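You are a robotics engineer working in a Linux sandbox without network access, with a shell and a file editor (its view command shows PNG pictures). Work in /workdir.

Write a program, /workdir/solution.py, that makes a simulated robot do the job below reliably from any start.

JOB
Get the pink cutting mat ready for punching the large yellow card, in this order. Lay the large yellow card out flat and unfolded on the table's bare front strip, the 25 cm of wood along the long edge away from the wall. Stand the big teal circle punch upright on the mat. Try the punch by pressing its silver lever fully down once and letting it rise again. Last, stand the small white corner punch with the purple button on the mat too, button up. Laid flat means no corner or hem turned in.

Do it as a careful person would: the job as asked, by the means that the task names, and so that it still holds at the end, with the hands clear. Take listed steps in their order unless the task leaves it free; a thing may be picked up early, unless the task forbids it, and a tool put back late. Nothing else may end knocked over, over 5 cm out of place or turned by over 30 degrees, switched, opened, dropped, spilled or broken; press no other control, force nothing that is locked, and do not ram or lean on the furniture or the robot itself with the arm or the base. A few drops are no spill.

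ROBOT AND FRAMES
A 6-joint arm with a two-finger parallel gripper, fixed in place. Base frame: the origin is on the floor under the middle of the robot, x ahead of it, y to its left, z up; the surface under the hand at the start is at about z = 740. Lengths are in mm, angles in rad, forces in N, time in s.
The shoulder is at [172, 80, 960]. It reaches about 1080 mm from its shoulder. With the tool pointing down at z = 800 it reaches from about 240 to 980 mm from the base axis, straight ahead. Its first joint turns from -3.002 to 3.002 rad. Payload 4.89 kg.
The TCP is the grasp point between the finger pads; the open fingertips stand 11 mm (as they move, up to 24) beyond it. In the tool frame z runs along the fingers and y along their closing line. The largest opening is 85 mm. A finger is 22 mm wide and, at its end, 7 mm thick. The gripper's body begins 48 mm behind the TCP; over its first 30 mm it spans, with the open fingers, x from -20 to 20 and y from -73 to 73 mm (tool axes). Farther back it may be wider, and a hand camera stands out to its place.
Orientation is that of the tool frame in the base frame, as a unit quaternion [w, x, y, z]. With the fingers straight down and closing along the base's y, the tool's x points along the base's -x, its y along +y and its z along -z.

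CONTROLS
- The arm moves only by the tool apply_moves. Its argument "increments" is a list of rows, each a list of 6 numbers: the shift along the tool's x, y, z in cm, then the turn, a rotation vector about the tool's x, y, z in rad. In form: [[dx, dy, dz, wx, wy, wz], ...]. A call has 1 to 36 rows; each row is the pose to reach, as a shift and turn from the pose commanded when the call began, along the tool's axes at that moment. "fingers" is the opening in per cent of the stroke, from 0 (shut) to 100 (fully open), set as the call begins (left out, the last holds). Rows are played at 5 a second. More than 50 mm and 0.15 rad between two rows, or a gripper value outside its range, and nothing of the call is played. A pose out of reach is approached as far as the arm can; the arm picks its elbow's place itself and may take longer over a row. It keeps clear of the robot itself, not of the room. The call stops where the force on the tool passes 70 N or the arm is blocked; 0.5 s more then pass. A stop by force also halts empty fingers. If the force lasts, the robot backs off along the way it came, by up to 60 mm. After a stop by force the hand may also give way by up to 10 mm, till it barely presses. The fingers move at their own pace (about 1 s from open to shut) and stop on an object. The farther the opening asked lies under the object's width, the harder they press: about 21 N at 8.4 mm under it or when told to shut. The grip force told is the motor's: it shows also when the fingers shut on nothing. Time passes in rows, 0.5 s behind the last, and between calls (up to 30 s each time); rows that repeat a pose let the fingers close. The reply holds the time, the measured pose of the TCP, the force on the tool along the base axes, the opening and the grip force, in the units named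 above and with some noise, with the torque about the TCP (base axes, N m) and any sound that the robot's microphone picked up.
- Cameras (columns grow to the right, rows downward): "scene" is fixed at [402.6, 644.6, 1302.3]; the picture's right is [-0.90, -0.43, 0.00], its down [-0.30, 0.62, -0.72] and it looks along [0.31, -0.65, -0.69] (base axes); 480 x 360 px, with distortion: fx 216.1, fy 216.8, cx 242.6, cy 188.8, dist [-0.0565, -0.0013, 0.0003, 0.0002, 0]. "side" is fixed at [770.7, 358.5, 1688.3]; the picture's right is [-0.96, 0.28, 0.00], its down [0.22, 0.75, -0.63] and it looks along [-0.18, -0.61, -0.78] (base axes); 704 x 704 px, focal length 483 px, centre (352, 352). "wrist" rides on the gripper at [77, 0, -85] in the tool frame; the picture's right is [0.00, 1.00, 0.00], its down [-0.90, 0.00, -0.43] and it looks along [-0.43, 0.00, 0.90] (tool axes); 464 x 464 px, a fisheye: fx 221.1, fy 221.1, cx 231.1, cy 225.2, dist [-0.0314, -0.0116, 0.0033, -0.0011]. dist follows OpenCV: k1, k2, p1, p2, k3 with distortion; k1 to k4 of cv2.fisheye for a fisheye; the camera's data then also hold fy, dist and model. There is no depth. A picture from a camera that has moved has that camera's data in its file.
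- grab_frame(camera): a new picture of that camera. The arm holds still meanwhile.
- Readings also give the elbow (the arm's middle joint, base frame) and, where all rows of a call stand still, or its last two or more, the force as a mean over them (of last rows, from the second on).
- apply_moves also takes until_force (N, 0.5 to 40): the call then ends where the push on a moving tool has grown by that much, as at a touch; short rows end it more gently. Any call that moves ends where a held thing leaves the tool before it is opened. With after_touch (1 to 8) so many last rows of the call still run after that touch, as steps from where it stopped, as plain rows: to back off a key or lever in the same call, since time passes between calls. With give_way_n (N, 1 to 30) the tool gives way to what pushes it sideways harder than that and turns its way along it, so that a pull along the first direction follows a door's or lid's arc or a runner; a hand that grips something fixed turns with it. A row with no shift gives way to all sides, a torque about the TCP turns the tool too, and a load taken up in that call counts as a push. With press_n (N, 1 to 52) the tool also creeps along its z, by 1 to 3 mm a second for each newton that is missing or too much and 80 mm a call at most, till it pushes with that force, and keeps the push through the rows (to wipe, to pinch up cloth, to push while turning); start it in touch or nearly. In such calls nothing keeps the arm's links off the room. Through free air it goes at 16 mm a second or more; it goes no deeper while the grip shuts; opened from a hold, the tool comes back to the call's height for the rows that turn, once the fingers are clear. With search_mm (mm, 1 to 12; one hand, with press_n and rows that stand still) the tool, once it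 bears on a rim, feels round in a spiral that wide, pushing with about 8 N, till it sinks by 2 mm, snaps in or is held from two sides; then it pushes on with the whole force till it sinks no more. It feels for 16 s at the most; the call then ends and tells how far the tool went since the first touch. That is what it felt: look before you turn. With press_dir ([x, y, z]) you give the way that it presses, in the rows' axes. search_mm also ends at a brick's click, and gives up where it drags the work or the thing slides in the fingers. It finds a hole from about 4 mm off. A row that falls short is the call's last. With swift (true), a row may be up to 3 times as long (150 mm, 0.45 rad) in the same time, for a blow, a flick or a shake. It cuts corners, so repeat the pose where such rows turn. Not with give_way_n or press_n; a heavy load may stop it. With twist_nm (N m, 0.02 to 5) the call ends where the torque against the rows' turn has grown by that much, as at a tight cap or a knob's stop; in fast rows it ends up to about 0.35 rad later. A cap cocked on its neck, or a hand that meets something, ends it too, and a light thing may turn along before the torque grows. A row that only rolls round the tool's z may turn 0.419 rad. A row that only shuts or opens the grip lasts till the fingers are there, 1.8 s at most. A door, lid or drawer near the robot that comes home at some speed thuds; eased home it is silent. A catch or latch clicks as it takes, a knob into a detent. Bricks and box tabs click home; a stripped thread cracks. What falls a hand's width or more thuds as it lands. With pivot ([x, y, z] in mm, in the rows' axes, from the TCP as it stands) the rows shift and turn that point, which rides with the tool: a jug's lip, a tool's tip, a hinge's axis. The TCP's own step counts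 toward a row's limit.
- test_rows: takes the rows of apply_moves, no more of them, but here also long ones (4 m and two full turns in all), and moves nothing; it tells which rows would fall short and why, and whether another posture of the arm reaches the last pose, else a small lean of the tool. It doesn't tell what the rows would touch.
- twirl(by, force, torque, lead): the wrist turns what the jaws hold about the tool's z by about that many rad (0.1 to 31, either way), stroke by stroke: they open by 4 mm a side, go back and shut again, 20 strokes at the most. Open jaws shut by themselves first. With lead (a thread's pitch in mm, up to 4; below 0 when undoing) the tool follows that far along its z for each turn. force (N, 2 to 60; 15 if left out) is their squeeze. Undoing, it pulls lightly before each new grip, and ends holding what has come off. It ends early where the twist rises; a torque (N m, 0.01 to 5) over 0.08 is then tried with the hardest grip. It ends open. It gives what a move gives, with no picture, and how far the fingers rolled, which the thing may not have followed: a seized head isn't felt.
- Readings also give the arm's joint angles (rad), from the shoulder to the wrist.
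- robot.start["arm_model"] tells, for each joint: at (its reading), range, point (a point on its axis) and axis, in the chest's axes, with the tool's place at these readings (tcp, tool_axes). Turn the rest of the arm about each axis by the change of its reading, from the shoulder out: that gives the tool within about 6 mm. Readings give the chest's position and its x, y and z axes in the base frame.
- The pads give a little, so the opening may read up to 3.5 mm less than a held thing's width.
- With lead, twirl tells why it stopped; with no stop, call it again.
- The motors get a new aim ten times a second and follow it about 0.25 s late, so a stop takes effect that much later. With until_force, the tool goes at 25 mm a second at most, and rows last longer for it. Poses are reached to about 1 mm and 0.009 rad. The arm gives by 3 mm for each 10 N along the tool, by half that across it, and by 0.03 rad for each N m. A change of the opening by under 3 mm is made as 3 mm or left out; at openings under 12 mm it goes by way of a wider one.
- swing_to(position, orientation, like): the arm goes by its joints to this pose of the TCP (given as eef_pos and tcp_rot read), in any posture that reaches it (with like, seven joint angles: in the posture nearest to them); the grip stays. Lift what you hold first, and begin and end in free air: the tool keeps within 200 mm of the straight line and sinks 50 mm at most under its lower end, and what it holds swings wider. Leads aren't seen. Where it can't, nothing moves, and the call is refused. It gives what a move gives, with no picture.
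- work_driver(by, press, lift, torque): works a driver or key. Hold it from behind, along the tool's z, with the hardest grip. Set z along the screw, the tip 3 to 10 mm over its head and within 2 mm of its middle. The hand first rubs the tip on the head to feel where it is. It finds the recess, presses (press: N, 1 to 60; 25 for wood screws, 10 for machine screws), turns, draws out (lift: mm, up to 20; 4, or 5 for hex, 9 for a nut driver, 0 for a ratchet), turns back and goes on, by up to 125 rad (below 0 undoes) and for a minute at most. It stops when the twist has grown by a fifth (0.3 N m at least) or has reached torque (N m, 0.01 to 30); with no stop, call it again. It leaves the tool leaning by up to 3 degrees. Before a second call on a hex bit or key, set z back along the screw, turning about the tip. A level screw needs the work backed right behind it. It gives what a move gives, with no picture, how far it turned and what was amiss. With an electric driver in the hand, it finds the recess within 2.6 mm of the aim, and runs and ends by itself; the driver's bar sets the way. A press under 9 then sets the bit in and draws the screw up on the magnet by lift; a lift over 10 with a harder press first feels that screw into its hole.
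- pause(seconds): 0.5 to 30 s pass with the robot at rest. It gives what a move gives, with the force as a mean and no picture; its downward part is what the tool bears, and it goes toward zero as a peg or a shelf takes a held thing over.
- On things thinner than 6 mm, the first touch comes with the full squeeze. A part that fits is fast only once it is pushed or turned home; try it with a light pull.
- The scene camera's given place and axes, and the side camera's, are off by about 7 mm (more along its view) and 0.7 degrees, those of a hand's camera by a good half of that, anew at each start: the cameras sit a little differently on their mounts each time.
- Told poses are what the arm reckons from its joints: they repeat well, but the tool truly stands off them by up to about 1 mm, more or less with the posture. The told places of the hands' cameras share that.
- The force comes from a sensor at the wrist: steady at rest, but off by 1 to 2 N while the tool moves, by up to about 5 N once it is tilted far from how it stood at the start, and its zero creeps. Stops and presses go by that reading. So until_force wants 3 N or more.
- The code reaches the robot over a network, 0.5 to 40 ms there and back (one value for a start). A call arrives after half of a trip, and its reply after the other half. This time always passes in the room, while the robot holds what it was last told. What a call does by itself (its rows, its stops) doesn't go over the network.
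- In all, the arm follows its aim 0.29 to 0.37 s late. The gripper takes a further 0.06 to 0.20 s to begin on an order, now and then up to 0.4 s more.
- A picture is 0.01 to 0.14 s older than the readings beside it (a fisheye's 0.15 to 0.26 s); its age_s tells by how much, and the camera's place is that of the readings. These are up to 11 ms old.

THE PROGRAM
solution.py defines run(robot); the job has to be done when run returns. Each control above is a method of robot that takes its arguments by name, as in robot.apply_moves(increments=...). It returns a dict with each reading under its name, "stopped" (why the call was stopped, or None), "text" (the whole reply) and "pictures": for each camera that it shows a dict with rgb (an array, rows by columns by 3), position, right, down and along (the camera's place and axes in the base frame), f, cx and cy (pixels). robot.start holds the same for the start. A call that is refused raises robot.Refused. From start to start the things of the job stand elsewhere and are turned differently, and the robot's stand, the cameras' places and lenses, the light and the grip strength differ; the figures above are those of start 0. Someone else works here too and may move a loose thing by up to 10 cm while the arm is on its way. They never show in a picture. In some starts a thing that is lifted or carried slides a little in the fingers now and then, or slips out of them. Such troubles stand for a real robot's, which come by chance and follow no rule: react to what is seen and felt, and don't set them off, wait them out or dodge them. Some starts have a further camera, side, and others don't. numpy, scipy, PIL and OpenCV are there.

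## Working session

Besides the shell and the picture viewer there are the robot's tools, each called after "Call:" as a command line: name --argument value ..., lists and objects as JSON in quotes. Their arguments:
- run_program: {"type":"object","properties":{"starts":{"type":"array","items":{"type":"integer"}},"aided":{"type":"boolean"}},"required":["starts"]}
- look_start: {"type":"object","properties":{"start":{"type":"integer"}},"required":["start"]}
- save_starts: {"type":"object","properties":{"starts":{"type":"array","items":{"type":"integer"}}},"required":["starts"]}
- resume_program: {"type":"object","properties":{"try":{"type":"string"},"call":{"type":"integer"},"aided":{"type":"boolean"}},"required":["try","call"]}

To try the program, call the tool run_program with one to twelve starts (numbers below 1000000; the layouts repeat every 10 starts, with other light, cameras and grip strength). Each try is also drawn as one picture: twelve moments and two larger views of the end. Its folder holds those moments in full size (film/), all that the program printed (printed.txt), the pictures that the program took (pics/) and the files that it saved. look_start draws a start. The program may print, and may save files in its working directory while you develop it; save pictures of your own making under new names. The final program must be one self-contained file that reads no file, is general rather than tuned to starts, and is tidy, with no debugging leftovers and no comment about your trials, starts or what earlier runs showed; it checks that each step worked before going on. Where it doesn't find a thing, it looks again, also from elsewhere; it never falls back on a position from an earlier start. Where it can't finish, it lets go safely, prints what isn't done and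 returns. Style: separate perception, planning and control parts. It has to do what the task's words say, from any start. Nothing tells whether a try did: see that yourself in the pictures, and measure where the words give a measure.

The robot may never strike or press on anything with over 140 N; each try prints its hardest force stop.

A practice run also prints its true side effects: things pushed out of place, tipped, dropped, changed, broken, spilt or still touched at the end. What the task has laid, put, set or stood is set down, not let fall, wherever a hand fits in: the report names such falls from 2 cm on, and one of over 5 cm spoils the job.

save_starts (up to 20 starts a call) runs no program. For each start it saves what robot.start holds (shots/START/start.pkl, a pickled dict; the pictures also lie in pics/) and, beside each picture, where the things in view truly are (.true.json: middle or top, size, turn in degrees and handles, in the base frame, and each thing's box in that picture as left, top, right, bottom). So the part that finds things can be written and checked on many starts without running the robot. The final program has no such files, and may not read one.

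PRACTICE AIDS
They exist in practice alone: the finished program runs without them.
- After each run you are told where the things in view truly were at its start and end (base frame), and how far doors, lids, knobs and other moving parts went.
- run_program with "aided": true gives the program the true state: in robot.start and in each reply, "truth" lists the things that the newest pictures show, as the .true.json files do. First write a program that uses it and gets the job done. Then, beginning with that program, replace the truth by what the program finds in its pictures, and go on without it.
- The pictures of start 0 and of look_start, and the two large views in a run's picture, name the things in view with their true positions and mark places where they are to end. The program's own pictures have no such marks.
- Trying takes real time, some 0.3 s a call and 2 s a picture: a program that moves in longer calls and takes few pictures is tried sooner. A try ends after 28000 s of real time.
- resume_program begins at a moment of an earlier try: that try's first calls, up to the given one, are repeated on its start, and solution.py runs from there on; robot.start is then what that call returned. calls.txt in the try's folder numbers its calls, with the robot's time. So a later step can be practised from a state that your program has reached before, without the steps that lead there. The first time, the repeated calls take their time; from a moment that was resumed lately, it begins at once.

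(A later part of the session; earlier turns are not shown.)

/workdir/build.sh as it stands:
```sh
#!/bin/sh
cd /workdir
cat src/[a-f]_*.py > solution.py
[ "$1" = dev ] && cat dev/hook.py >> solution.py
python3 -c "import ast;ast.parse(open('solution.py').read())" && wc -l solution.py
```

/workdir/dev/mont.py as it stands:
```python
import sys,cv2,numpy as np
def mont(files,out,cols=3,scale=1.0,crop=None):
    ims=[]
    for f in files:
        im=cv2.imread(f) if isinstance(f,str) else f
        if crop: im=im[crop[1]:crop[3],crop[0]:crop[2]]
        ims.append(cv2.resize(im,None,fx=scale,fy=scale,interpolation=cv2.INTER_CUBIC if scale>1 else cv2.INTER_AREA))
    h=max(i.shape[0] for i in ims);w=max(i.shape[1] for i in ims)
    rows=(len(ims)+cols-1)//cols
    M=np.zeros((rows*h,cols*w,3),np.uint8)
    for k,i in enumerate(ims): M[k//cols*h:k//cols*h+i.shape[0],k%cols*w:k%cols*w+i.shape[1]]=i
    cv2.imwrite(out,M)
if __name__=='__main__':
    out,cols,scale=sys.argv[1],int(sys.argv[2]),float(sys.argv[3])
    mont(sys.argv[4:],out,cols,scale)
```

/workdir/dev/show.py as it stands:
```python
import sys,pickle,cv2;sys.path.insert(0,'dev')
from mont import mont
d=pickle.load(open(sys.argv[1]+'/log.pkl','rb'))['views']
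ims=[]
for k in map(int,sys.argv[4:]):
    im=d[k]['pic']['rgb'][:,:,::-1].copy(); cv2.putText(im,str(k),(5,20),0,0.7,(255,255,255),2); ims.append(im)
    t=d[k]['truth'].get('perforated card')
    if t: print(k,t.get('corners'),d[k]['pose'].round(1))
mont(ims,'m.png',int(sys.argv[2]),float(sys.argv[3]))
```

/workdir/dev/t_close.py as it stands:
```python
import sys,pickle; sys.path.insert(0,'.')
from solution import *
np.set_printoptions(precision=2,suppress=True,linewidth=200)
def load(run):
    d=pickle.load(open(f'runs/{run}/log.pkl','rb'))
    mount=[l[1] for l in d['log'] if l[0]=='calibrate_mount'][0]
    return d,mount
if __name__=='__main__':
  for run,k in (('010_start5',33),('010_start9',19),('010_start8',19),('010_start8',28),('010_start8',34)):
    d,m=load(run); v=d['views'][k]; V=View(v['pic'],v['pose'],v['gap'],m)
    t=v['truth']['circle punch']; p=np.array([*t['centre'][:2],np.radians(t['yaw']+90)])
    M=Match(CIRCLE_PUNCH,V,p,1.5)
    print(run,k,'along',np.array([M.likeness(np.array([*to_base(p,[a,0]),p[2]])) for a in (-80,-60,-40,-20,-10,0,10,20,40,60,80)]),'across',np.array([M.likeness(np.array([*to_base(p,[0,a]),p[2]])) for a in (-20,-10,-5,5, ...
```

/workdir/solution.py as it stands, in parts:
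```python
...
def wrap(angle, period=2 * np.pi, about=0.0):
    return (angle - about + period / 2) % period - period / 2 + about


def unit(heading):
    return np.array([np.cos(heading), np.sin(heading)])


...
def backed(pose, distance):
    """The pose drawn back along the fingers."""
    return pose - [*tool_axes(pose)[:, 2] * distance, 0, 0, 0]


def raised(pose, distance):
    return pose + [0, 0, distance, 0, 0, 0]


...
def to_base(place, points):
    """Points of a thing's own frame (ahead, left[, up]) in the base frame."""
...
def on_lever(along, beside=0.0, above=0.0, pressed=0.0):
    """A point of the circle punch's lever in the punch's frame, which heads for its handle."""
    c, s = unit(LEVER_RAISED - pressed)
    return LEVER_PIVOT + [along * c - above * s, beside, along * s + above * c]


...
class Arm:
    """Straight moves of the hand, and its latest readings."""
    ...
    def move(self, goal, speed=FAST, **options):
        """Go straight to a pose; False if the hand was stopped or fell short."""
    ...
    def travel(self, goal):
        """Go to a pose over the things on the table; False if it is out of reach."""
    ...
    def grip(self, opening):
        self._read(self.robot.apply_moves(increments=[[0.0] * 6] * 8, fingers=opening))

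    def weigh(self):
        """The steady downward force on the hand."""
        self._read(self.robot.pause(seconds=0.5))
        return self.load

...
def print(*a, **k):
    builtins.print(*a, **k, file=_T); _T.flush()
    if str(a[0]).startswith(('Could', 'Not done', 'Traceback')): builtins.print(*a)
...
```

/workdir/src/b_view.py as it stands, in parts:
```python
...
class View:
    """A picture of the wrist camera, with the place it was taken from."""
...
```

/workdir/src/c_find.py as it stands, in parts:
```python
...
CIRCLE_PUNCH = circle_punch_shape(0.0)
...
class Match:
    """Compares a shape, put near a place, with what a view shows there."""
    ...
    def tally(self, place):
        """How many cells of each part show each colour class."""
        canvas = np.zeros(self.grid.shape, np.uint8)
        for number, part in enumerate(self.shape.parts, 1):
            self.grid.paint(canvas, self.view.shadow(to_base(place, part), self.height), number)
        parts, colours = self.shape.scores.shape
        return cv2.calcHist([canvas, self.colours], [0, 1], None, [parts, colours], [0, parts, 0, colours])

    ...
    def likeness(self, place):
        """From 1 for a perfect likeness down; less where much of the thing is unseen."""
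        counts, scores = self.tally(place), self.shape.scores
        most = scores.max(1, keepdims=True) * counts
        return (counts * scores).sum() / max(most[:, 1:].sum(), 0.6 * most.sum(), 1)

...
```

```bash
cd /workdir; sed -n '28,150p' runs/018_start8/trace.txt | cut -c1-210
```

```text
   find card         v12 q0.98 [353.7  -2.3  -0.1] err -0.7 -0.7 -0.1
== card_is_laid call 33
   find card         v13 q0.98 [353.7  -2.3   0.4] err -0.7 0.1 0.0
  -> card_is_laid True
== carry_circle_punch call 36
   find mat          v14 q0.97 [ 701.5 -199.    -0. ] err 1.5 1.0 -0.0
== approach call 41
   find circle punch v17 q0.88 [1028.1  -64.1  167.3] err -5.0 -1.1 0.3
44 t76 apply {'fingers': 75} [878.1, -54.2, 989.8] F [-0.19, 0.4, 0.04] T [-0.05, 0.0, 0.01] gap 64.5  
45 test_rows row 1, 2, 3 (row 1: joint 3 at its end (1 is at the shoulder); short by 115.0 mm and 0.454 rad; no clear posture reaches the last pose from here)
46 test_rows row 1, 2, 3 (row 1: joint 3 at its end (1 is at the shoulder); short by 84.0 mm and 0.279 rad; no clear posture reaches the last pose from here)
47 test_rows row 1, 2, 3 (row 1: joint 3 at its end (1 is at the shoulder); short by 47.0 mm and 0.105 rad; no clear posture reaches the last pose from here; it do
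48 test_rows row 1, 2, 3 (row 1: joint 3 at its end (1 is at the shoulder); short by 13.0 mm and 0.017 rad; no clear posture reaches the last pose from here; it do
   find circle punch v18 q0.90 [1027.4  -64.9  167. ] err -4.5 -0.1 0.0
53 t83 apply {'until_force': 4.0} [1005.6, -60.6, 895.9] F [-0.47, 0.54, 0.34] T [-0.05, -0.05, 0.01] gap 64.5  
   find circle punch v19 q0.88 [1027.9  -65.1  167. ] err -5.0 -0.1 0.0
55 t87 apply {'until_force': 4.0} [1019.8, -63.0, 842.3] F [-0.67, 0.59, 0.45] T [-0.09, -0.09, 0.01] gap 64.5  
   is_still_at True
  -> approach (array([1027.92,  -65.05,    2.91]), array([1019.83,  -63.19,  842.84,   -0.23,    0.26,    0.  ]))
   spot_for_circle_punch [ 701.54 -158.96    3.14]
57 t88 pause {'seconds': 0.5} [1019.8, -62.9, 842.4] F [-0.72, 0.63, 0.41] T [-0.1, -0.07, 0.0] gap 64.5  
58 t91 apply {'fingers': 0} [1019.8, -63.0, 842.8] F [-0.09, 0.7, 0.0] T [0.11, -0.1, -0.01] gap 25.7  
60 t96 apply {'until_force': 6} [978.8, -62.9, 874.1] F [-0.6, -0.1, -11.8] T [0.05, 0.11, 0.04] gap 26.0 stopped in row 11: the force on the tool changed by as much as was asked; the commanded po 
61 t97 apply {'until_force': 4.0} [979.0, -63.3, 871.4] F [-0.3, 0.4, -12.0] T [-0.02, 0.19, 0.01] gap 26.0 stopped in row 4: the force on the tool changed by as much as was asked; the commanded pos 
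62 t98 pause {'seconds': 0.5} [979.1, -63.1, 871.4] F [-0.51, 0.0, -11.73] T [0.02, 0.09, 0.03] gap 26.0  
64 t101 pause {'seconds': 0.5} [978.9, -62.8, 868.1] F [-0.13, -0.37, -11.07] T [0.03, 0.11, 0.05] gap 26.0  
66 t104 pause {'seconds': 0.5} [979.3, -62.9, 865.3] F [2.4, 1.19, -8.12] T [-0.01, 0.11, 0.02] gap 26.0  
68 t106 pause {'seconds': 0.5} [979.6, -63.1, 864.9] F [3.64, -0.25, -6.2] T [-0.01, 0.02, 0.02] gap 26.0  
70 t109 pause {'seconds': 0.5} [980.2, -63.4, 864.2] F [5.78, 0.58, -3.72] T [-0.09, -0.01, -0.01] gap 26.0  
72 t112 pause {'seconds': 0.5} [980.6, -63.4, 863.7] F [6.59, 0.52, -2.59] T [-0.07, -0.09, 0.03] gap 26.0  
74 t114 pause {'seconds': 0.5} [981.2, -63.5, 863.3] F [6.77, 0.28, -2.77] T [-0.06, -0.08, 0.01] gap 26.0  
76 t116 pause {'seconds': 0.5} [979.5, -63.7, 857.5] F [2.32, -0.38, -7.72] T [-0.03, 0.02, 0.01] gap 26.0  
78 t119 pause {'seconds': 0.5} [979.8, -63.7, 857.1] F [4.05, -0.75, -5.28] T [-0.02, 0.03, -0.01] gap 26.0  
80 t122 pause {'seconds': 0.5} [979.6, -63.5, 853.7] F [3.24, -0.37, -6.43] T [-0.12, 0.08, 0.02] gap 26.0  
82 t124 pause {'seconds': 0.5} [979.1, -63.3, 852.4] F [2.87, -0.43, -6.67] T [0.02, -0.01, 0.03] gap 26.0  
84 t127 pause {'seconds': 0.5} [979.4, -63.5, 850.0] F [3.38, -0.54, -6.0] T [0.05, 0.06, -0.02] gap 26.0  
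86 t129 pause {'seconds': 0.5} [979.0, -63.2, 847.4] F [2.63, -0.51, -7.31] T [-0.03, 0.06, 0.02] gap 26.0  
88 t132 pause {'seconds': 0.5} [979.6, -63.3, 846.3] F [3.82, -0.89, -5.8] T [-0.06, 0.06, 0.01] gap 26.0  
90 t134 pause {'seconds': 0.5} [979.7, -63.4, 845.4] F [2.42, -0.48, -4.57] T [-0.11, 0.03, 0.03] gap 26.0  
92 t137 pause {'seconds': 0.5} [979.6, -63.4, 845.4] F [2.29, -0.5, -2.18] T [-0.15, 0.0, -0.02] gap 26.0  
94 t139 pause {'seconds': 0.5} [979.6, -63.4, 845.4] F [2.16, -0.57, -0.16] T [-0.23, -0.02, -0.01] gap 26.0  
95 t143 apply {'fingers': 75} [979.2, -63.6, 845.8] F [-0.23, 0.14, -0.11] T [-0.01, 0.0, 0.01] gap 63.9  
== circle_punch_stands call 96
   find circle punch v21 q0.88 [987.9 -65.7 166.5] err -3.9 -0.2 -0.5
   find mat          v22 q0.96 [ 699.7 -200.9   -0.2] err -0.3 -0.9 -0.2
  -> circle_punch_stands False
== carry_circle_punch call 101
   find mat          v23 q0.96 [ 700.9 -200.1    0.4] err 0.9 -0.1 0.4
== approach call 106
   find circle punch v26 q0.87 [988.  -65.7 166.8] err -4.0 -0.2 -0.2
109 t164 apply {'fingers': 75} [843.0, -56.3, 990.4] F [-0.47, -0.05, 0.03] T [0.02, -0.04, 0.03] gap 63.9  
110 test_rows row 1, 2, 3 (row 1: joint 3 at its end (1 is at the shoulder); short by 94.0 mm and 0.384 rad; no clear posture reaches the last pose from here)
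111 test_rows row 1, 2, 3 (row 1: joint 3 at its end (1 is at the shoulder); short by 61.0 mm and 0.209 rad; no clear posture reaches the last pose from here; it do
112 test_rows row 1, 2, 3 (row 1: joint 3 at its end (1 is at the shoulder); short by 20.0 mm and 0.052 rad; no clear posture reaches the last pose from here; it do
   find circle punch v27 q0.90 [987.5 -65.6 166.6] err -3.5 -0.2 -0.4
117 t171 apply {'until_force': 4.0} [971.6, -61.6, 897.4] F [0.04, 0.36, 0.13] T [-0.03, 0.05, 0.02] gap 63.9  
   find circle punch v28 q0.89 [988.6 -66.  166.8] err -4.7 -0.1 -0.2
119 t174 apply {'until_force': 4.0} [979.9, -64.0, 843.4] F [-0.34, 0.43, 0.27] T [-0.06, -0.03, 0.01] gap 63.9  
   is_still_at True
  -> approach (array([988.58, -65.97,   2.91]), array([979.62, -63.87, 843.25,  -0.23,   0.14,   0.  ]))
   spot_for_circle_punch [ 700.6  -160.05    3.15]
121 t176 pause {'seconds': 0.5} [979.9, -64.0, 843.4] F [-0.43, 0.48, 0.36] T [-0.07, -0.02, 0.01] gap 63.9  
122 t179 apply {'fingers': 0} [979.9, -63.7, 843.5] F [-0.17, 1.21, 0.5] T [0.07, -0.11, 0.09] gap 25.7  
124 t185 apply {'until_force': 6} [922.0, -63.9, 875.6] F [1.96, 0.38, -10.05] T [0.01, 0.15, 0.05] gap 25.7  
125 t186 apply {'until_force': 6} [912.8, -63.8, 874.4] F [0.3, -0.5, -12.3] T [0.07, 0.13, 0.03] gap 25.7 stopped in row 4: the force on the tool changed by as much as was asked; the commanded pos 
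126 t188 apply {'until_force': 4.0} [913.3, -64.3, 870.4] F [-0.3, 0.4, -12.9] T [-0.02, 0.1, 0.0] gap 25.7 stopped in row 5: the force on the tool changed by as much as was asked; the commanded pos 
127 t189 pause {'seconds': 0.5} [913.5, -64.4, 870.6] F [-0.29, 0.45, -12.92] T [-0.02, 0.12, 0.01] gap 25.7  
129 t192 pause {'seconds': 0.5} [913.7, -63.6, 868.1] F [2.75, 0.59, -8.79] T [-0.13, 0.12, 0.06] gap 25.7  
131 t194 pause {'seconds': 0.5} [913.7, -64.0, 864.7] F [2.06, -0.83, -8.03] T [0.0, 0.07, 0.01] gap 25.7  
133 t197 pause {'seconds': 0.5} [913.7, -64.0, 864.5] F [3.75, -1.51, -5.5] T [0.03, -0.01, 0.07] gap 25.7  
135 t199 pause {'seconds': 0.5} [914.5, -64.3, 863.8] F [5.27, -1.76, -3.86] T [0.05, -0.06, 0.05] gap 25.7  
137 t202 pause {'seconds': 0.5} [915.0, -64.3, 863.4] F [6.05, -0.78, -3.08] T [-0.13, -0.03, 0.05] gap 25.7  
139 t204 pause {'seconds': 0.5} [915.5, -64.4, 862.5] F [6.96, -1.02, -2.15] T [0.05, -0.07, 0.02] gap 25.7  
141 t207 pause {'seconds': 0.5} [915.1, -64.3, 862.6] F [7.43, -1.66, -1.49] T [-0.08, -0.12, 0.06] gap 25.7  
143 t209 pause {'seconds': 0.5} [915.7, -64.4, 861.9] F [8.15, -1.67, -0.39] T [-0.13, -0.11, 0.08] gap 25.7  
144 t213 apply {'fingers': 75} [915.9, -64.4, 861.8] F [0.71, 0.34, -1.27] T [-0.07, 0.04, 0.01] gap 63.9  
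== circle_punch_stands call 145
   find circle punch v30 q0.85 [937.  -73.  165.2] err -3.2 0.2 0.2
   find mat          v31 q0.51 [ 601.1 -137.3  -86.8] err -71.9 66.7 -86.8
   find mat          v32 q0.96 [ 673.2 -203.7    3.3] err 0.2 0.3 3.3
  -> circle_punch_stands False
== carry_circle_punch call 151
   find mat          v33 q0.44 [ 601.1 -137.2  -86.7] err -71.9 66.8 -86.7
   find mat          v34 q0.96 [ 673.1 -204.2    3.4] err 0.1 -0.2 3.4
== approach call 158
   find circle punch v37 q0.85 [937.  -73.  165.4] err -3.2 0.2 0.4
161 t239 apply {'fingers': 75} [817.6, -64.6, 990.2] F [-0.85, 0.19, 0.36] T [-0.06, -0.11, 0.02] gap 63.9  
162 test_rows row 1, 2, 3 (row 1: the arm is stretched; short by 68.0 mm and 0.279 rad; no clear posture reaches the last pose from here; it does with the tool turn
163 test_rows row 1, 2, 3 (row 1: joint 3 at its end (1 is at the shoulder); short by 32.0 mm and 0.105 rad; no clear posture reaches the last pose from here; it do
   find circle punch v38 q0.88 [936.8 -72.7 165.2] err -2.9 -0.0 0.2
168 t246 apply {'until_force': 4.0} [926.7, -69.8, 899.0] F [-0.18, -0.14, 0.26] T [0.03, -0.09, 0.02] gap 63.9  
   find circle punch v39 q0.87 [937.2 -73.1 165.2] err -3.4 0.2 0.2
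170 t250 apply {'until_force': 4.0} [927.8, -70.3, 843.7] F [0.07, -0.03, 0.26] T [0.03, 0.0, 0.01] gap 63.9  
   is_still_at True
  -> approach (array([937.2 , -73.11,   2.88]), array([927.41, -70.52, 843.66,  -0.26,  -0.  ,   0.  ]))
   spot_for_circle_punch [ 671.92 -184.2     3.2 ]
172 t251 pause {'seconds': 0.5} [927.8, -70.3, 843.7] F [0.0, 0.02, 0.28] T [-0.02, -0.01, 0.01] gap 63.9  
173 t254 apply {'fingers': 0} [927.7, -70.4, 843.7] F [-0.05, -0.25, 0.35] T [-0.11, 0.07, 0.1] gap 25.7  
175 t261 apply {'until_force': 6} [860.9, -71.0, 874.7] F [0.03, 0.04, -13.42] T [0.01, 0.15, 0.01] gap 25.7  
176 t265 apply {'until_force': 6} [795.1, -71.2, 875.0] F [0.0, -0.04, -12.99] T [0.05, 0.15, 0.01] gap 25.7  
177 t269 apply {'until_force': 6} [728.7, -71.1, 874.9] F [-0.05, -0.14, -13.41] T [0.03, 0.18, -0.01] gap 25.7  
178 t273 apply {'until_force': 6} [661.5, -70.1, 875.6] F [-0.17, -0.15, -12.89] T [0.09, 0.14, 0.0] gap 25.7  
179 t277 apply {'until_force': 6} [661.9, -127.6, 875.1] F [-0.38, 0.17, -13.01] T [-0.04, 0.06, -0.01] gap 25.7  
180 t280 apply {'until_force': 6} [661.8, -184.1, 875.9] F [-0.38, -0.42, -13.35] T [0.02, 0.11, 0.0] gap 25.7  
181 t282 apply {'until_force': 4.0} [661.9, -184.5, 865.6] F [-0.2, -0.4, -12.6] T [0.0, 0.09, 0.01] gap 25.7 stopped in row 8: the force on the tool changed by as much as was asked; the commanded pos 
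182 t283 pause {'seconds': 0.5} [662.0, -184.4, 865.8] F [-0.45, -0.24, -12.63] T [0.01, 0.11, -0.01] gap 25.7  
184 t286 pause {'seconds': 0.5} [661.9, -184.5, 863.7] F [2.15, 0.28, -8.48] T [-0.14, 0.01, 0.05] gap 25.7  
186 t289 pause {'seconds': 0.5} [662.0, -184.3, 859.9] F [0.94, -0.35, -9.99] T [-0.01, 0.01, 0.05] gap 25.7  
188 t291 pause {'seconds': 0.5} [661.9, -184.6, 857.8] F [2.44, -0.09, -8.82] T [0.15, 0.05, -0.05] gap 25.7  
190 t294 pause {'seconds': 0.5} [661.6, -184.0, 854.1] F [1.4, -0.46, -9.45] T [-0.11, 0.06, 0.03] gap 25.7  
192 t297 pause {'seconds': 0.5} [662.4, -184.0, 852.1] F [2.12, -0.06, -8.56] T [-0.02, 0.05, 0.01] gap 25.7  
194 t299 pause {'seconds': 0.5} [662.1, -184.5, 849.2] F [1.31, -0.15, -9.63] T [-0.03, 0.01, 0.04] gap 25.7  
196 t302 pause {'seconds': 0.5} [662.6, -184.6, 847.5] F [2.52, 0.99, -5.77] T [0.13, 0.05, 0.04] gap 25.7  
198 t304 pause {'seconds': 0.5} [662.5, -184.6, 847.5] F [1.55, 1.51, -2.45] T [0.04, -0.05, 0.08] gap 25.7  
200 t307 pause {'seconds': 0.5} [662.5, -184.7, 847.5] F [1.2, 1.75, -0.01] T [0.24, -0.07, 0.03] gap 25.7  
201 t311 apply {'fingers': 75} [662.4, -184.7, 847.6] F [-0.52, -0.45, -1.38] T [0.07, -0.03, 0.0] gap 63.9  
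== circle_punch_stands call 202
   find circle punch v41 q0.84 [ 672.8 -183.4  183.2] err -3.8 -0.4 0.2
   find mat          v42 q0.89 [ 653.9 -205.3    3.7] err 0.9 -0.3 3.7
  -> circle_punch_stands False
== carry_circle_punch call 206
   find mat          v43 q0.89 [ 653.8 -204.9    3.8] err 0.8 0.1 3.8
== approach call 211
```

```bash
cd /workdir && awk '/carry_circle_punch/{p=1} p' runs/018_start3/trace.txt | cut -c1-210 | head -80
```

```text
== carry_circle_punch call 92
   find mat          v31 q0.96 [ 650.2 -250.3   -0.1] err 0.2 -0.3 -0.1
== approach call 97
   find circle punch v34 q0.77 [968.4 -69.1  91.7] err -4.2 -3.3 -0.3
100 t178 apply {'fingers': 75} [831.7, -58.4, 989.8] F [-0.58, 0.27, 0.15] T [-0.03, -0.05, -0.04] gap 64.4  
101 test_rows row 1, 2, 3 (row 1: joint 3 at its end (1 is at the shoulder); short by 20.0 mm and 0.209 rad; no clear posture reaches the last pose from here; it do
102 test_rows row 1, 2, 3 (row 1: joint 3 at its end (1 is at the shoulder); short by 16.0 mm and 0.175 rad; no clear posture reaches the last pose from here; it do
103 test_rows row 1, 2 (row 1: joint 3 at its end (1 is at the shoulder); short by 12.0 mm and 0.14 rad; another posture of the arm reaches the last pose)
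104 test_rows row 1 (row 1: joint 3 at its end (1 is at the shoulder); short by 10.0 mm and 0.087 rad; another posture of the arm reaches the last pose)
105 test_rows row 1 (row 1: joint 3 at its end (1 is at the shoulder); short by 8.0 mm and 0.087 rad; another posture of the arm reaches the last pose)
106 test_rows row 1 (row 1: joint 3 at its end (1 is at the shoulder); short by 6.0 mm and 0.052 rad; another posture of the arm reaches the last pose)
   find circle punch v35 q0.82 [963.5 -67.4  92.4] err -2.4 1.6 0.4
111 t188 apply {'until_force': 4.0} [955.4, -79.3, 893.4] F [0.27, 0.14, 0.94] T [-0.07, 0.03, 0.0] gap 64.4  
   find circle punch v36 q0.87 [963.4 -64.9  92.9] err 0.1 1.6 0.9
113 t192 apply {'until_force': 4.0} [962.7, -54.0, 844.3] F [0.25, 0.08, 0.81] T [-0.1, 0.04, -0.01] gap 64.4  
   is_still_at True
  -> approach (array([963.36, -64.94,   1.62]), array([962.81, -53.92, 844.06,   1.62,   0.42,  -0.15]))
   spot_for_circle_punch [ 650.28 -210.31   -0.  ]
115 t193 pause {'seconds': 0.5} [962.7, -54.1, 844.3] F [0.2, 0.09, 0.88] T [-0.05, 0.04, -0.01] gap 64.4  
116 t196 apply {'fingers': 0} [963.5, -53.9, 845.0] F [3.37, -0.63, 2.04] T [-0.2, 0.31, -0.25] gap 26.4  
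118 t203 apply {'until_force': 6} [899.9, -53.7, 874.4] F [0.27, -0.03, -12.47] T [-0.04, 0.06, 0.0] gap 26.4  
119 t206 apply {'until_force': 6} [837.3, -53.8, 875.4] F [0.21, 0.12, -12.52] T [-0.05, 0.01, 0.0] gap 26.4  
120 t210 apply {'until_force': 6} [774.8, -54.2, 875.2] F [0.42, 0.2, -12.44] T [-0.05, 0.01, 0.01] gap 26.4  
121 t214 apply {'until_force': 6} [712.2, -54.5, 876.0] F [0.21, 0.03, -12.4] T [-0.04, -0.11, 0.01] gap 26.4  
122 t218 apply {'until_force': 6} [649.5, -53.8, 876.2] F [0.59, -0.04, -12.61] T [-0.06, 0.08, 0.02] gap 26.1  
123 t223 apply {'until_force': 6} [653.6, -105.4, 876.3] F [0.13, 0.52, -12.72] T [-0.1, 0.03, -0.03] gap 26.1  
124 t226 apply {'until_force': 6} [654.6, -125.1, 876.2] F [0.1, 0.5, -12.9] T [-0.08, 0.04, -0.03] gap 25.5 stopped in row 9: the force on the tool changed by as much as was asked; the commanded pos 
125 t229 apply {'until_force': 4.0} [654.8, -124.9, 854.0] F [0.1, -0.1, -11.2] T [-0.04, -0.03, -0.05] gap 25.5 stopped in row 15: the force on the tool changed by as much as was asked; the commanded po 
126 t230 pause {'seconds': 0.5} [655.0, -124.9, 854.2] F [-0.03, 0.14, -11.48] T [-0.07, 0.04, -0.03] gap 25.5  
128 t233 pause {'seconds': 0.5} [654.5, -125.4, 853.7] F [2.21, 1.84, -0.46] T [-0.12, 0.34, 0.0] gap 25.5  
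130 t235 pause {'seconds': 0.5} [654.5, -125.4, 853.7] F [0.48, 1.08, 3.57] T [-0.02, -0.06, -0.05] gap 25.5  
131 t239 apply {'fingers': 75} [653.7, -125.4, 853.7] F [0.35, 0.61, -0.65] T [-0.1, 0.07, -0.05] gap 64.1  
== circle_punch_stands call 132
   find circle punch v38 q0.85 [ 645.3 -133.8   51.3] err -1.7 0.8 0.3
   find mat          v39 q0.89 [ 648.7 -251.2    0.1] err -0.3 -1.2 0.1
  -> circle_punch_stands False
== carry_circle_punch call 137
   find mat          v40 q0.89 [ 649.7 -250.5   -0.1] err 0.7 -0.5 -0.1
== approach call 142
   find circle punch v43 q0.85 [ 645.3 -134.5   50.8] err -2.2 0.4 -0.2
145 t261 apply {'fingers': 75} [645.7, -133.5, 991.2] F [0.08, -0.16, 0.12] T [-0.01, 0.01, -0.03] gap 64.1  
   find circle punch v44 q0.86 [ 644.9 -134.    51.4] err -2.1 1.0 0.4
150 t270 apply {'until_force': 4.0} [638.4, -143.0, 893.9] F [-0.07, 0.41, 0.57] T [-0.08, 0.05, -0.03] gap 64.1  
   find circle punch v45 q0.88 [ 646.5 -131.8   50.8] err 0.6 1.1 -0.2
152 t274 apply {'until_force': 4.0} [653.1, -123.3, 843.7] F [0.0, 0.34, 0.58] T [-0.09, 0.0, -0.06] gap 64.1  
   is_still_at False
   find circle punch v47 q0.87 [ 645.  -133.4   51.4] err -1.5 1.3 0.4
   find circle punch v48 q0.86 [ 644.9 -133.1   51.5] err -1.3 1.6 0.5
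161 t286 apply {'until_force': 4.0} [638.2, -142.0, 895.0] F [0.1, 0.39, 0.45] T [-0.07, 0.02, -0.05] gap 64.1  
   find circle punch v49 q0.87 [ 646.2 -131.5   51.5] err 0.7 1.6 0.5
163 t290 apply {'until_force': 4.0} [653.2, -122.9, 843.5] F [-0.2, 0.51, 0.46] T [-0.07, -0.01, -0.04] gap 64.1  
   is_still_at False
   find circle punch v51 q0.86 [ 644.9 -133.2   51.2] err -1.5 1.5 0.2
   find circle punch v52 q0.86 [ 645.9 -132.8   51.5] err -0.5 1.0 0.5
172 t303 apply {'until_force': 4.0} [638.9, -142.1, 894.6] F [0.25, 0.32, 0.83] T [-0.09, 0.09, -0.04] gap 64.1  
   find circle punch v53 q0.87 [ 644.5 -133.7   51.2] err -2.1 1.5 0.2
174 t307 apply {'until_force': 4.0} [650.4, -125.0, 843.7] F [-0.05, 0.53, 0.65] T [-0.09, 0.01, -0.05] gap 64.1  
   is_still_at False
   find circle punch v55 q0.87 [ 645.3 -132.6   51.4] err -0.8 1.6 0.4
   find circle punch v56 q0.86 [ 645.3 -133.    51.4] err -1.0 1.3 0.4
183 t319 apply {'until_force': 4.0} [638.2, -141.5, 894.8] F [-0.03, 0.54, 0.41] T [-0.1, 0.06, -0.05] gap 64.1  
   find circle punch v57 q0.87 [ 646.  -132.2   51.4] err -0.0 1.3 0.4
185 t323 apply {'until_force': 4.0} [653.0, -123.7, 843.7] F [-0.06, 0.41, 0.38] T [-0.08, -0.04, -0.07] gap 64.1  
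   is_still_at False
   find circle punch v59 q0.86 [ 644.5 -133.3   51.3] err -1.8 1.7 0.3
   find circle punch v60 q0.86 [ 644.8 -133.2   51.2] err -1.5 1.6 0.2
194 t336 apply {'until_force': 4.0} [638.1, -141.9, 894.2] F [0.05, 0.42, 0.45] T [-0.09, 0.05, -0.04] gap 64.1  
   find circle punch v61 q0.88 [ 645.4 -132.4   51.2] err -0.5 1.6 0.2
196 t340 apply {'until_force': 4.0} [652.2, -123.5, 844.3] F [0.11, 0.38, 0.64] T [-0.08, 0.03, -0.04] gap 64.1  
   is_still_at False
   find circle punch v63 q0.85 [ 645.2 -133.1   51.3] err -1.3 1.3 0.3
Could not stand the circle punch on the mat: the fingers don't get to the circle punch.
Not done: stand the circle punch on the mat; try the circle punch's lever; stand the corner punch on the mat; see that everything is still in its place.
cpu 14 s, views 64
```

```bash
cd /workdir && cat > dev/x2.py <<'E'

def T(rep,n):
    for t in rep['truth']:
        if t['name']==n: return t
def run(robot):
    arm=Arm(robot); last=[None]; rd=arm._read
    def _read(rep): last[0]=rep; rd(rep)
    arm._read=_read
    arm.travel(np.array([640,-200,990,0,0,0.])); arm.grip(75)
    def state():
        rep=robot.grab_frame(camera='side') if 'side' in robot.start['pictures'] else robot.grab_frame(camera='wrist')
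        return rep
    for s,pitch in ((69,24),(69,0),(58,0),(48,0),(58,24),(58,-15),(74,0)):
        t=T(state(),'circle punch'); p=np.array([*t['centre'][:2],np.radians(t['yaw']+90)])
        h=wrap(p[2],np.pi,0.1); sense=np.sign(np.cos(h-p[2]))
        pose=np.array([*to_base(p,on_lever(s)+[0,0,2]),h,sense*np.radians(pitch),0])
        arm.move(backed(pose,90),100); arm.move(pose,60); u=arm.weigh(); t0=np.array(last[0]['mean torque'] if 'mean torque' in last[0] else last[0]['torque']); arm.grip(0); g=arm.gap
        out=[]
        for lift in (10,32,32):
            arm.move(raised(pose,lift),25); w=arm.weigh()-u; tq=np.array(last[0].get('mean torque',last[0]['torque']))-t0
            rep=state(); z={n:(T(rep,n) or {}).get('centre',[0,0,0])[2] for n in ('circle punch','punch drawer','circle punch lever')}
            r=np.array([tq[1],-tq[0]])/w*1000
            out.append((round(w,1),round(float(r@unit(p[2])),1),[round(v-lift) for v in z.values()]))
        print(s,pitch,g,out)
        arm.move(raised(pose,0.5),15); arm.grip(75); arm.move(backed(pose,90),100)
E
cat src/[a-e]_*.py dev/x2.py > solution.py; grep -n "== try_circle" runs/018_start9/trace.txt; ls runs/018_start8/pics | head -3; ls runs/018_start9/pics | head -4; ls runs/018_start5/pics | head -4; ls runs/018_start3/pics | head -4
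```

```text
61:== try_circle_punch call 74
000_scene.json
000_scene.png
000_side.json
000_scene.json
000_scene.png
000_side.json
000_side.png
000_scene.json
000_scene.png
000_side.json
000_side.png
000_scene.json
000_scene.png
000_side.json
000_side.png
```

Call:
resume_program --try "018_start8" --call 211 --aided true

```text
start 8: the program ran to its end; ended at 517 s after 121 calls; force stops 0; side effects: cutting mat was pushed out of place; picture: runs/019_start8/film.png
truly, at the start (base frame, mm): perforated card middle [693.0, -204.0, 744.0], its own corners [[622.0, -101.0, 742.0], [614.0, -300.0, 742.0], [764.0, -306.0, 742.0], [772.0, -107.0, 742.0]], 100% lying open; table front strip top [360.0, -200.0, 740.0], turned -90.0 degrees; circle punch middle [1023.0, -64.0, 781.0], turned 77.0 degrees; pink cutting mat top [700.0, -200.0, 742.0], turned -90.0 degrees; circle punch lever middle [1001.0, -58.0, 850.0], turned to -0.0 degrees (shut 0.0, open 24.0); corner rounder middle [389.0, -324.0, 755.0], turned 97.0 degrees; corner rounder button middle [369.0, -326.0, 779.0], slid to -0.0 (shut 0.0, open 8.0); paper strip middle [600.0, -464.0, 740.0], its own corners [[502.0, -428.0, 740.0], [695.0, -510.0, 740.0], [699.0, -501.0, 740.0], [506.0, -419.0, 740.0]], 100% lying open; paper folding stick middle [585.0, -575.0, 743.0], turned -4.0 degrees
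truly, at the end (base frame, mm): perforated card middle [332.0, 1.0, 742.0], its own corners [[272.0, 111.0, 740.0], [244.0, -87.0, 740.0], [392.0, -108.0, 740.0], [421.0, 90.0, 740.0]], 100% lying open; table front strip top [360.0, -200.0, 740.0], turned -90.0 degrees; circle punch middle [665.0, -186.0, 783.0], turned 93.0 degrees; pink cutting mat top [578.0, -211.0, 742.0], turned -87.0 degrees; circle punch lever middle [643.0, -187.0, 851.0], turned to -0.0 degrees (shut 0.0, open 24.0); corner rounder middle [389.0, -324.0, 755.0], turned 97.0 degrees; circle punch ram middle [697.0, -185.0, 778.0], slid to -0.0 (shut 0.0, open 4.0); punch drawer middle [723.0, -183.0, 748.0], slid to 0.1 (shut 0.0, open 92.0); cutting mat middle [578.0, -211.0, 741.0], turned -87.0 degrees; steel ruler middle [568.0, -40.0, 742.0], turned -178.0 degrees; paper strip middle [597.0, -473.0, 740.0], its own corners [[494.0, -455.0, 740.0], [699.0, -500.0, 740.0], [701.0, -490.0, 740.0], [496.0, -446.0, 740.0]], 100% lying open; corner rounder button middle [369.0, -326.0, 779.0], slid to -0.0 (shut 0.0, open 8.0); embosser upper die middle [985.0, -180.0, 767.0], slid to -0.0 (shut 0.0, open 4.0); embosser lever middle [1029.0, -180.0, 835.0], turned to -0.0 degrees (shut 0.0, open 28.0); glue stick cap middle [705.0, -565.0, 816.0], turned -90.0 degrees; seal embosser middle [1026.0, -180.0, 774.0], turned -90.0 degrees
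truly, parts that move: circle punch lever turns from 0 (shut) to 24 (open) degrees: -0 at the start, -0 to -0 on the way, -0 at the end; corner rounder button slides from 0 (shut) to 8 (open) mm: -0 at the start, -0 to -0 on the way, -0 at the end; embosser lever turns from 0 (shut) to 28 (open) degrees: -0 at the start, -0 to -0 on the way, -0 at the end; embosser upper die slides from 0 (shut) to 4 (open) mm: -0 at the start, -0 to -0 on the way, -0 at the end; circle punch ram slides from 0 (shut) to 4 (open) mm: -0 at the start, -0 to -0 on the way, -0 at the end; stapler arm turns from 0 (shut) to 10 (open) degrees: -0 at the start, -0 to -0 on the way, -0 at the end; stars drawer slides from 0 (shut) to 100 (open) mm: 0 at the start, 0 to 0 on the way, 0 at the end; punch drawer slides from 0 (shut) to 92 (open) mm: 0 at the start, 0 to 0.7 on the way, 0.1 at the end
69 24 25.7 [(13.4, 12.7, [783, 749, 851]), (13.7, 6.6, [783, 750, 851]), (13.5, 4.4, [783, 749, 851])]
69 0 25.7 [(12.4, -14.3, [779, 750, 846]), (13.2, 3.9, [763, 729, 831]), (12.9, 10.3, [758, 724, 827])]
58 0 25.7 [(11.7, -13.1, [782, 754, 848]), (13.3, -12.9, [781, 768, 838]), (13.8, -13.3, [781, 768, 838])]
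48 0 25.7 [(11.0, -8.8, [778, 747, 845]), (11.8, -5.9, [781, 769, 838]), (10.4, -3.1, [779, 765, 837])]
58 24 25.7 [(13.8, 11.0, [783, 750, 851]), (13.4, 6.6, [783, 750, 851]), (13.4, 7.4, [784, 751, 851])]
58 -15 25.7 [(11.3, -15.6, [779, 749, 846]), (12.7, -19.7, [783, 772, 839]), (11.8, -16.2, [780, 767, 838])]
74 0 33.5 [(12.6, 11.1, [781, 742, 851]), (14.1, 4.6, [778, 736, 849]), (14.0, 8.0, [779, 737, 850])]
```

```bash
cd /workdir && sed -i "s/for s,pitch in .*/for s,pitch in ((69,24),(69,16),(69,8),(69,0),(69,-15),(69,36),(62,12),(80,0),(80,-15),(88,-15),(96,-15),(69,0),(69,24)):/; s/for lift in (10,32,32):/for lift in (45,45):/; s/np.array(\[640,-200,990,0,0,0.\])/np.array([640,-260,990,0,0,0.])/" dev/x2.py && cat src/[a-e]_*.py dev/x2.py > solution.py
```

```text
(no output)
```

Call:
resume_program --try "018_start9" --call 74 --aided true

```text
start 9: the program ran to its end; ended at 469 s after 184 calls; force stops 0; side effects: cutting mat was pushed out of place; picture: runs/020_start9/film.png
truly, at the start (base frame, mm): perforated card middle [643.0, -304.0, 744.0], its own corners [[572.0, -201.0, 742.0], [564.0, -401.0, 742.0], [714.0, -407.0, 742.0], [722.0, -207.0, 742.0]], 100% lying open; table front strip top [310.0, -300.0, 740.0], turned -90.0 degrees; circle punch middle [951.0, -137.0, 781.0], turned -61.0 degrees; pink cutting mat top [650.0, -300.0, 742.0], turned -90.0 degrees; circle punch lever middle [972.0, -126.0, 850.0], turned to -0.0 degrees (shut 0.0, open 24.0); corner rounder middle [334.0, -814.0, 755.0], turned -155.0 degrees; perforated card middle [545.0, 135.0, 742.0], its own corners [[467.0, 232.0, 740.0], [474.0, 32.0, 740.0], [623.0, 38.0, 740.0], [617.0, 237.0, 740.0]], 100% lying open; postcard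 middle [705.0, 120.0, 740.0], its own corners [[667.0, 201.0, 740.0], [644.0, 55.0, 742.0], [743.0, 39.0, 740.0], [766.0, 185.0, 740.0]], 100% lying open; message slip middle [590.0, 310.0, 740.0], its own corners [[573.0, 360.0, 742.0], [553.0, 272.0, 740.0], [607.0, 260.0, 740.0], [627.0, 348.0, 740.0]], 100% lying open; paper square middle [695.0, 285.0, 740.0], its own corners [[642.0, 305.0, 740.0], [675.0, 232.0, 742.0], [748.0, 265.0, 740.0], [715.0, 338.0, 740.0]], 100% lying open; steel ruler middle [651.0, -129.0, 742.0], turned 179.0 degrees; message slip middle [495.0, 315.0, 740.0], its own corners [[457.0, 352.0, 740.0], [479.0, 265.0, 742.0], [533.0, 278.0, 740.0], [511.0, 365.0, 740.0]], 100% lying open; paper scrap middle [845.0, -15.0, 741.0], its own corners [[810.0, -1.0, 740.0], [873.0, -41.0, 742.0], [880.0, -29.0, 742.0], [817.0, 11.0, 740.0]], 100% lying open; finished thank-you card middle [985.0, 110.0, 884.0], its own corners [[959.0, 171.0, 884.0], [938.0, 63.0, 886.0], [1011.0, 49.0, 884.0], [1032.0, 157.0, 884.0]], 100% lying open; stars drawer middle [972.0, 61.0, 850.0], slid to 0.0 (shut 0.0, open 100.0); hearts drawer middle [972.0, 158.0, 850.0], slid to 0.0 (shut 0.0, open 100.0)
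truly, at the end (base frame, mm): perforated card middle [305.0, -300.0, 742.0], its own corners [[229.0, -201.0, 740.0], [230.0, -401.0, 740.0], [380.0, -400.0, 740.0], [379.0, -200.0, 740.0]], 100% lying open; table front strip top [310.0, -300.0, 740.0], turned -90.0 degrees; circle punch middle [650.0, -262.0, 783.0], turned -91.0 degrees; pink cutting mat top [701.0, -297.0, 742.0], turned -91.0 degrees; circle punch lever middle [674.0, -262.0, 852.0], turned to -0.0 degrees (shut 0.0, open 24.0); corner rounder middle [334.0, -814.0, 755.0], turned -155.0 degrees; circle punch ram middle [618.0, -261.0, 779.0], slid to -0.0 (shut 0.0, open 4.0); punch drawer middle [592.0, -260.0, 750.0], slid to 0.0 (shut 0.0, open 92.0); cutting mat middle [701.0, -297.0, 741.0], turned -91.0 degrees; steel ruler middle [704.0, -126.0, 742.0], turned 178.0 degrees; embosser upper die middle [935.0, -280.0, 767.0], slid to -0.0 (shut 0.0, open 4.0); paper strip middle [550.0, -564.0, 740.0], its own corners [[452.0, -528.0, 740.0], [645.0, -610.0, 740.0], [649.0, -601.0, 740.0], [455.0, -519.0, 740.0]], 100% lying open; embosser lever middle [979.0, -280.0, 835.0], turned to -0.0 degrees (shut 0.0, open 28.0); paper scrap middle [845.0, -15.0, 741.0], its own corners [[810.0, -1.0, 740.0], [873.0, -41.0, 742.0], [880.0, -29.0, 742.0], [817.0, 11.0, 740.0]], 100% lying open; seal embosser middle [976.0, -280.0, 774.0], turned -90.0 degrees; glue stick cap middle [655.0, -665.0, 816.0], turned -90.0 degrees
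truly, parts that move: circle punch lever turns from 0 (shut) to 24 (open) degrees: -0 at the start, -0 to -0 on the way, -0 at the end; stars drawer slides from 0 (shut) to 100 (open) mm: 0 at the start, 0 to 0 on the way, 0 at the end; hearts drawer slides from 0 (shut) to 100 (open) mm: 0 at the start, 0 to 0 on the way, 0 at the end; embosser lever turns from 0 (shut) to 28 (open) degrees: -0 at the start, -0 to -0 on the way, -0 at the end; circle punch ram slides from 0 (shut) to 4 (open) mm: -0 at the start, -0 to -0 on the way, -0 at the end; punch drawer slides from 0 (shut) to 92 (open) mm: 0 at the start, 0 to 0.1 on the way, 0 at the end; embosser upper die slides from 0 (shut) to 4 (open) mm: -0 at the start, -0 to -0 on the way, -0 at the end; tags drawer slides from 0 (shut) to 100 (open) mm: 0 at the start, 0 to 0 on the way, 0 at the end
69 24 25.7 [(14.1, -2.1, [784, 750, 852]), (14.5, 0.7, [784, 750, 852])]
69 16 25.7 [(13.1, -6.1, [784, 756, 850]), (13.8, -10.1, [784, 756, 850])]
69 8 25.7 [(13.2, -13.6, [783, 757, 848]), (12.9, -13.9, [783, 757, 848])]
69 0 25.7 [(13.5, -3.0, [783, 758, 847]), (13.7, -2.9, [785, 760, 849])]
69 -15 35.5 [(13.7, 24.8, [782, 742, 852]), (13.0, 28.4, [782, 742, 852])]
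69 36 25.7 [(13.2, 9.9, [782, 749, 850]), (13.1, 5.4, [783, 749, 851])]
62 12 25.7 [(14.2, 3.5, [782, 758, 846]), (13.9, -1.5, [782, 759, 846])]
80 0 33.7 [(14.2, -13.4, [783, 749, 852]), (13.7, -10.2, [783, 749, 851])]
80 -15 33.7 [(13.8, -1.6, [782, 748, 851]), (13.7, -4.4, [783, 750, 852])]
88 -15 33.7 [(13.0, -22.1, [783, 749, 851]), (12.8, -16.3, [784, 750, 852])]
96 -15 33.7 [(13.3, -27.6, [783, 749, 851]), (13.2, -26.1, [783, 749, 851])]
69 0 25.7 [(12.7, -3.2, [783, 758, 848]), (13.4, -6.2, [784, 759, 848])]
69 24 25.7 [(13.6, -3.8, [784, 750, 852]), (13.3, 0.6, [784, 749, 852])]
```

```bash
cd /workdir && sed -i "s/for s,pitch in .*/for s,pitch in ((88,-10),(92,-10),(96,-10),(102,-10),(84,-10),(80,-10),(88,0),(96,0),(88,24),(96,24),(88,-20),(96,-20),(69,24)):/; s/for lift in (45,45):/for lift in (45,45,45):/; s/np.array(\[640,-260,990,0,0,0.\])/np.array([640,-200,990,0,0,0.])/; s/arm.move(raised(pose,lift),25); w=/arm.move(raised(pose,lift),25); robot.pause(seconds=5); w=/" dev/x2.py && cat src/[a-e]_*.py dev/x2.py > solution.py
```

```text
(no output)
```

Call:
resume_program --try "018_start8" --call 211 --aided true

```text
start 8: the program ran to its end; ended at 907 s after 262 calls; force stops 0; side effects: cutting mat was pushed out of place; picture: runs/021_start8/film.png
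truly, at the start (base frame, mm): perforated card middle [693.0, -204.0, 744.0], its own corners [[622.0, -101.0, 742.0], [614.0, -300.0, 742.0], [764.0, -306.0, 742.0], [772.0, -107.0, 742.0]], 100% lying open; table front strip top [360.0, -200.0, 740.0], turned -90.0 degrees; circle punch middle [1023.0, -64.0, 781.0], turned 77.0 degrees; pink cutting mat top [700.0, -200.0, 742.0], turned -90.0 degrees; circle punch lever middle [1001.0, -58.0, 850.0], turned to -0.0 degrees (shut 0.0, open 24.0); corner rounder middle [389.0, -324.0, 755.0], turned 97.0 degrees; corner rounder button middle [369.0, -326.0, 779.0], slid to -0.0 (shut 0.0, open 8.0); paper strip middle [600.0, -464.0, 740.0], its own corners [[502.0, -428.0, 740.0], [695.0, -510.0, 740.0], [699.0, -501.0, 740.0], [506.0, -419.0, 740.0]], 100% lying open; paper folding stick middle [585.0, -575.0, 743.0], turned -4.0 degrees
truly, at the end (base frame, mm): perforated card middle [353.0, -2.0, 742.0], its own corners [[278.0, 97.0, 740.0], [278.0, -102.0, 740.0], [428.0, -102.0, 740.0], [428.0, 98.0, 740.0]], 100% lying open; table front strip top [360.0, -200.0, 740.0], turned -90.0 degrees; circle punch middle [653.0, -189.0, 783.0], turned 93.0 degrees; pink cutting mat top [803.0, -203.0, 742.0], turned -84.0 degrees; circle punch lever middle [629.0, -191.0, 851.0], turned to -0.0 degrees (shut 0.0, open 24.0); corner rounder middle [389.0, -324.0, 755.0], turned 97.0 degrees; circle punch ram middle [686.0, -188.0, 779.0], slid to -0.0 (shut 0.0, open 4.0); punch drawer middle [714.0, -186.0, 750.0], slid to 2.0 (shut 0.0, open 92.0); cutting mat middle [803.0, -203.0, 741.0], turned -84.0 degrees; steel ruler middle [786.0, -31.0, 742.0], turned -175.0 degrees; embosser upper die middle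 [985.0, -180.0, 767.0], slid to -0.0 (shut 0.0, open 4.0); paper strip middle [598.0, -470.0, 740.0], its own corners [[496.0, -446.0, 740.0], [697.0, -504.0, 740.0], [700.0, -494.0, 740.0], [498.0, -436.0, 740.0]], 100% lying open; embosser lever middle [1030.0, -180.0, 835.0], turned to -0.0 degrees (shut 0.0, open 28.0); corner rounder button middle [369.0, -326.0, 779.0], slid to -0.0 (shut 0.0, open 8.0); seal embosser middle [1026.0, -180.0, 774.0], turned -90.0 degrees; glue stick cap middle [705.0, -565.0, 816.0], turned -90.0 degrees
truly, parts that move: circle punch lever turns from 0 (shut) to 24 (open) degrees: -0 at the start, -0 to 12.2 on the way, -0 at the end; corner rounder button slides from 0 (shut) to 8 (open) mm: -0 at the start, -0 to -0 on the way, -0 at the end; circle punch ram slides from 0 (shut) to 4 (open) mm: -0 at the start, -0 to 2.3 on the way, -0 at the end; punch drawer slides from 0 (shut) to 92 (open) mm: 0.5 at the start, 0.5 to 2 on the way, 2 at the end; embosser lever turns from 0 (shut) to 28 (open) degrees: -0 at the start, -0 to -0 on the way, -0 at the end; embosser upper die slides from 0 (shut) to 4 (open) mm: -0 at the start, -0 to -0 on the way, -0 at the end
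88 -10 33.5 [(13.5, -11.1, [778, 737, 849]), (13.2, -12.1, [779, 737, 850]), (13.2, -10.7, [779, 737, 850])]
92 -10 33.5 [(13.0, -13.8, [780, 740, 850]), (13.1, -14.2, [780, 741, 850]), (13.2, -12.2, [780, 740, 850])]
96 -10 33.5 [(13.1, -16.3, [779, 739, 850]), (13.0, -9.2, [780, 740, 850]), (13.1, -9.0, [780, 740, 850])]
102 -10 33.5 [(14.0, -13.5, [777, 733, 848]), (13.6, -14.9, [779, 736, 850]), (13.5, -15.0, [778, 735, 850])]
84 -10 33.5 [(13.7, -0.8, [779, 737, 850]), (13.8, 1.4, [779, 736, 850]), (13.9, 4.8, [779, 737, 850])]
80 -10 33.5 [(13.2, 1.0, [778, 736, 849]), (12.9, -1.1, [779, 737, 850]), (13.0, -3.4, [779, 737, 850])]
88 0 33.5 [(13.5, -2.0, [776, 732, 847]), (13.4, 0.1, [776, 733, 848]), (13.3, -5.9, [776, 733, 848])]
96 0 33.5 [(0.2, 38.3, [738, 705, 806]), (0.4, 84.4, [738, 705, 806]), (0.5, 47.7, [738, 705, 806])]
88 24 33.5 [(13.4, -6.8, [776, 732, 847]), (13.4, -3.0, [776, 732, 847]), (13.5, -5.4, [777, 733, 848])]
96 24 33.5 [(13.3, -12.0, [774, 729, 845]), (13.8, -11.7, [774, 730, 845]), (14.0, -10.1, [774, 729, 845])]
88 -20 33.5 [(13.7, -9.2, [777, 735, 848]), (13.6, -9.8, [777, 735, 848]), (13.5, -10.9, [778, 736, 849])]
96 -20 33.5 [(13.6, -13.2, [779, 739, 849]), (13.7, -9.1, [779, 739, 849]), (13.7, -12.2, [779, 740, 849])]
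69 24 25.7 [(13.9, -7.0, [782, 749, 850]), (13.9, -7.2, [782, 749, 850]), (13.7, -2.2, [783, 750, 851])]
```

```bash
cd /workdir && ./build.sh && cat > dev/t_close2.py <<'E'
import sys; sys.path.insert(0,'dev')
from t_close import *
for run,k in (('018_start3',46),('018_start3',50),('018_start3',37)):
    d,m=load(run); v=d['views'][k]; V=View(v['pic'],v['pose'],v['gap'],m)
    t=v['truth']['circle punch']; p=np.array([*t['centre'][:2],np.radians(t['yaw']+90)])
    M=Match(CIRCLE_PUNCH,V,p,1.5)
    print(run,k,'along',np.array([M.likeness(np.array([*to_base(p,[a,0]),p[2]])) for a in (-80,-60,-40,-25,-10,0,10,25,40,60,80)]),'across',np.array([M.likeness(np.array([*to_base(p,[0,a]),p[2]])) for a in (-25,-10,-5,5,10,25)]))
    print(M.tally(p).astype(int))
E
python3 dev/t_close2.py;  python3 dev/show.py runs/018_start3 3 1 45 46 37 >/dev/null
```

```text
971 solution.py
018_start3 46 along [0.09 0.12 0.18 0.27 0.38 0.48 0.47 0.42 0.38 0.32 0.27] across [-0.07  0.19  0.32  0.43  0.32  0.1 ]
[[97385   139 18901  8184    10     0     0 25374]
 [  251     4    41   688     0     0     0   205]
 [   84     0     0     0     0     0     0    55]
 [    2   121    26    40     0   196     0  2721]
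 [    0    51     0     0     0   160     0    42]
 [    0     6     0     0     0    33     0    95]
 [    0     0    70     0     0     0     0   135]
 [    0    46     1    25     0   354     0   198]
 [    0    14  1526    49     0     3     0  3426]
 [15912     0  1015     0     0     0     0  2152]]
018_start3 50 along [0.08 0.11 0.17 0.26 0.37 0.47 0.45 0.4  0.36 0.29 0.25] across [-0.07  0.18  0.31  0.42  0.3   0.09]
[[98429   174 18608  8156    13     0     0 25032]
 [  242     4    41   695     0     0     0   182]
 [   88     0     0     0     0     0     0    53]
 [    2   113    22    51     0   201     0  2762]
 [    0    50     0     0     0   165     0    38]
 [    0     5     0     0     0    15     0   103]
 [    0     0    61     0     0     0     0   106]
 [    0    59     8     0     1   368     0   190]
 [    0    10  1788    47     0    12     0  3157]
 [16013     0   977     0     0     0     0  2103]]
018_start3 37 along [0.25 0.33 0.42 0.52 0.67 0.79 0.78 0.71 0.64 0.53 0.46] across [0.01 0.33 0.56 0.69 0.46 0.06]
[[142442    255  19414   1489      7      0     17  35200]
 [   262      0    814      0      0      0      0     86]
 [    75      0      0      0      0      0      0     61]
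 [    92    146    123      3      1    124      0   2297]
 [     0      6      3      0      1    260      0     17]
 [     0     26      4      0      1    151      0     35]
 [     0     65    113      0     11    342      0     84]
 [     0     12     19      1      2    448      0    130]
 [     0      1    380      0      0      4      0   4782]
 [  7934      0    618      0      0      0      0   2820]]
```

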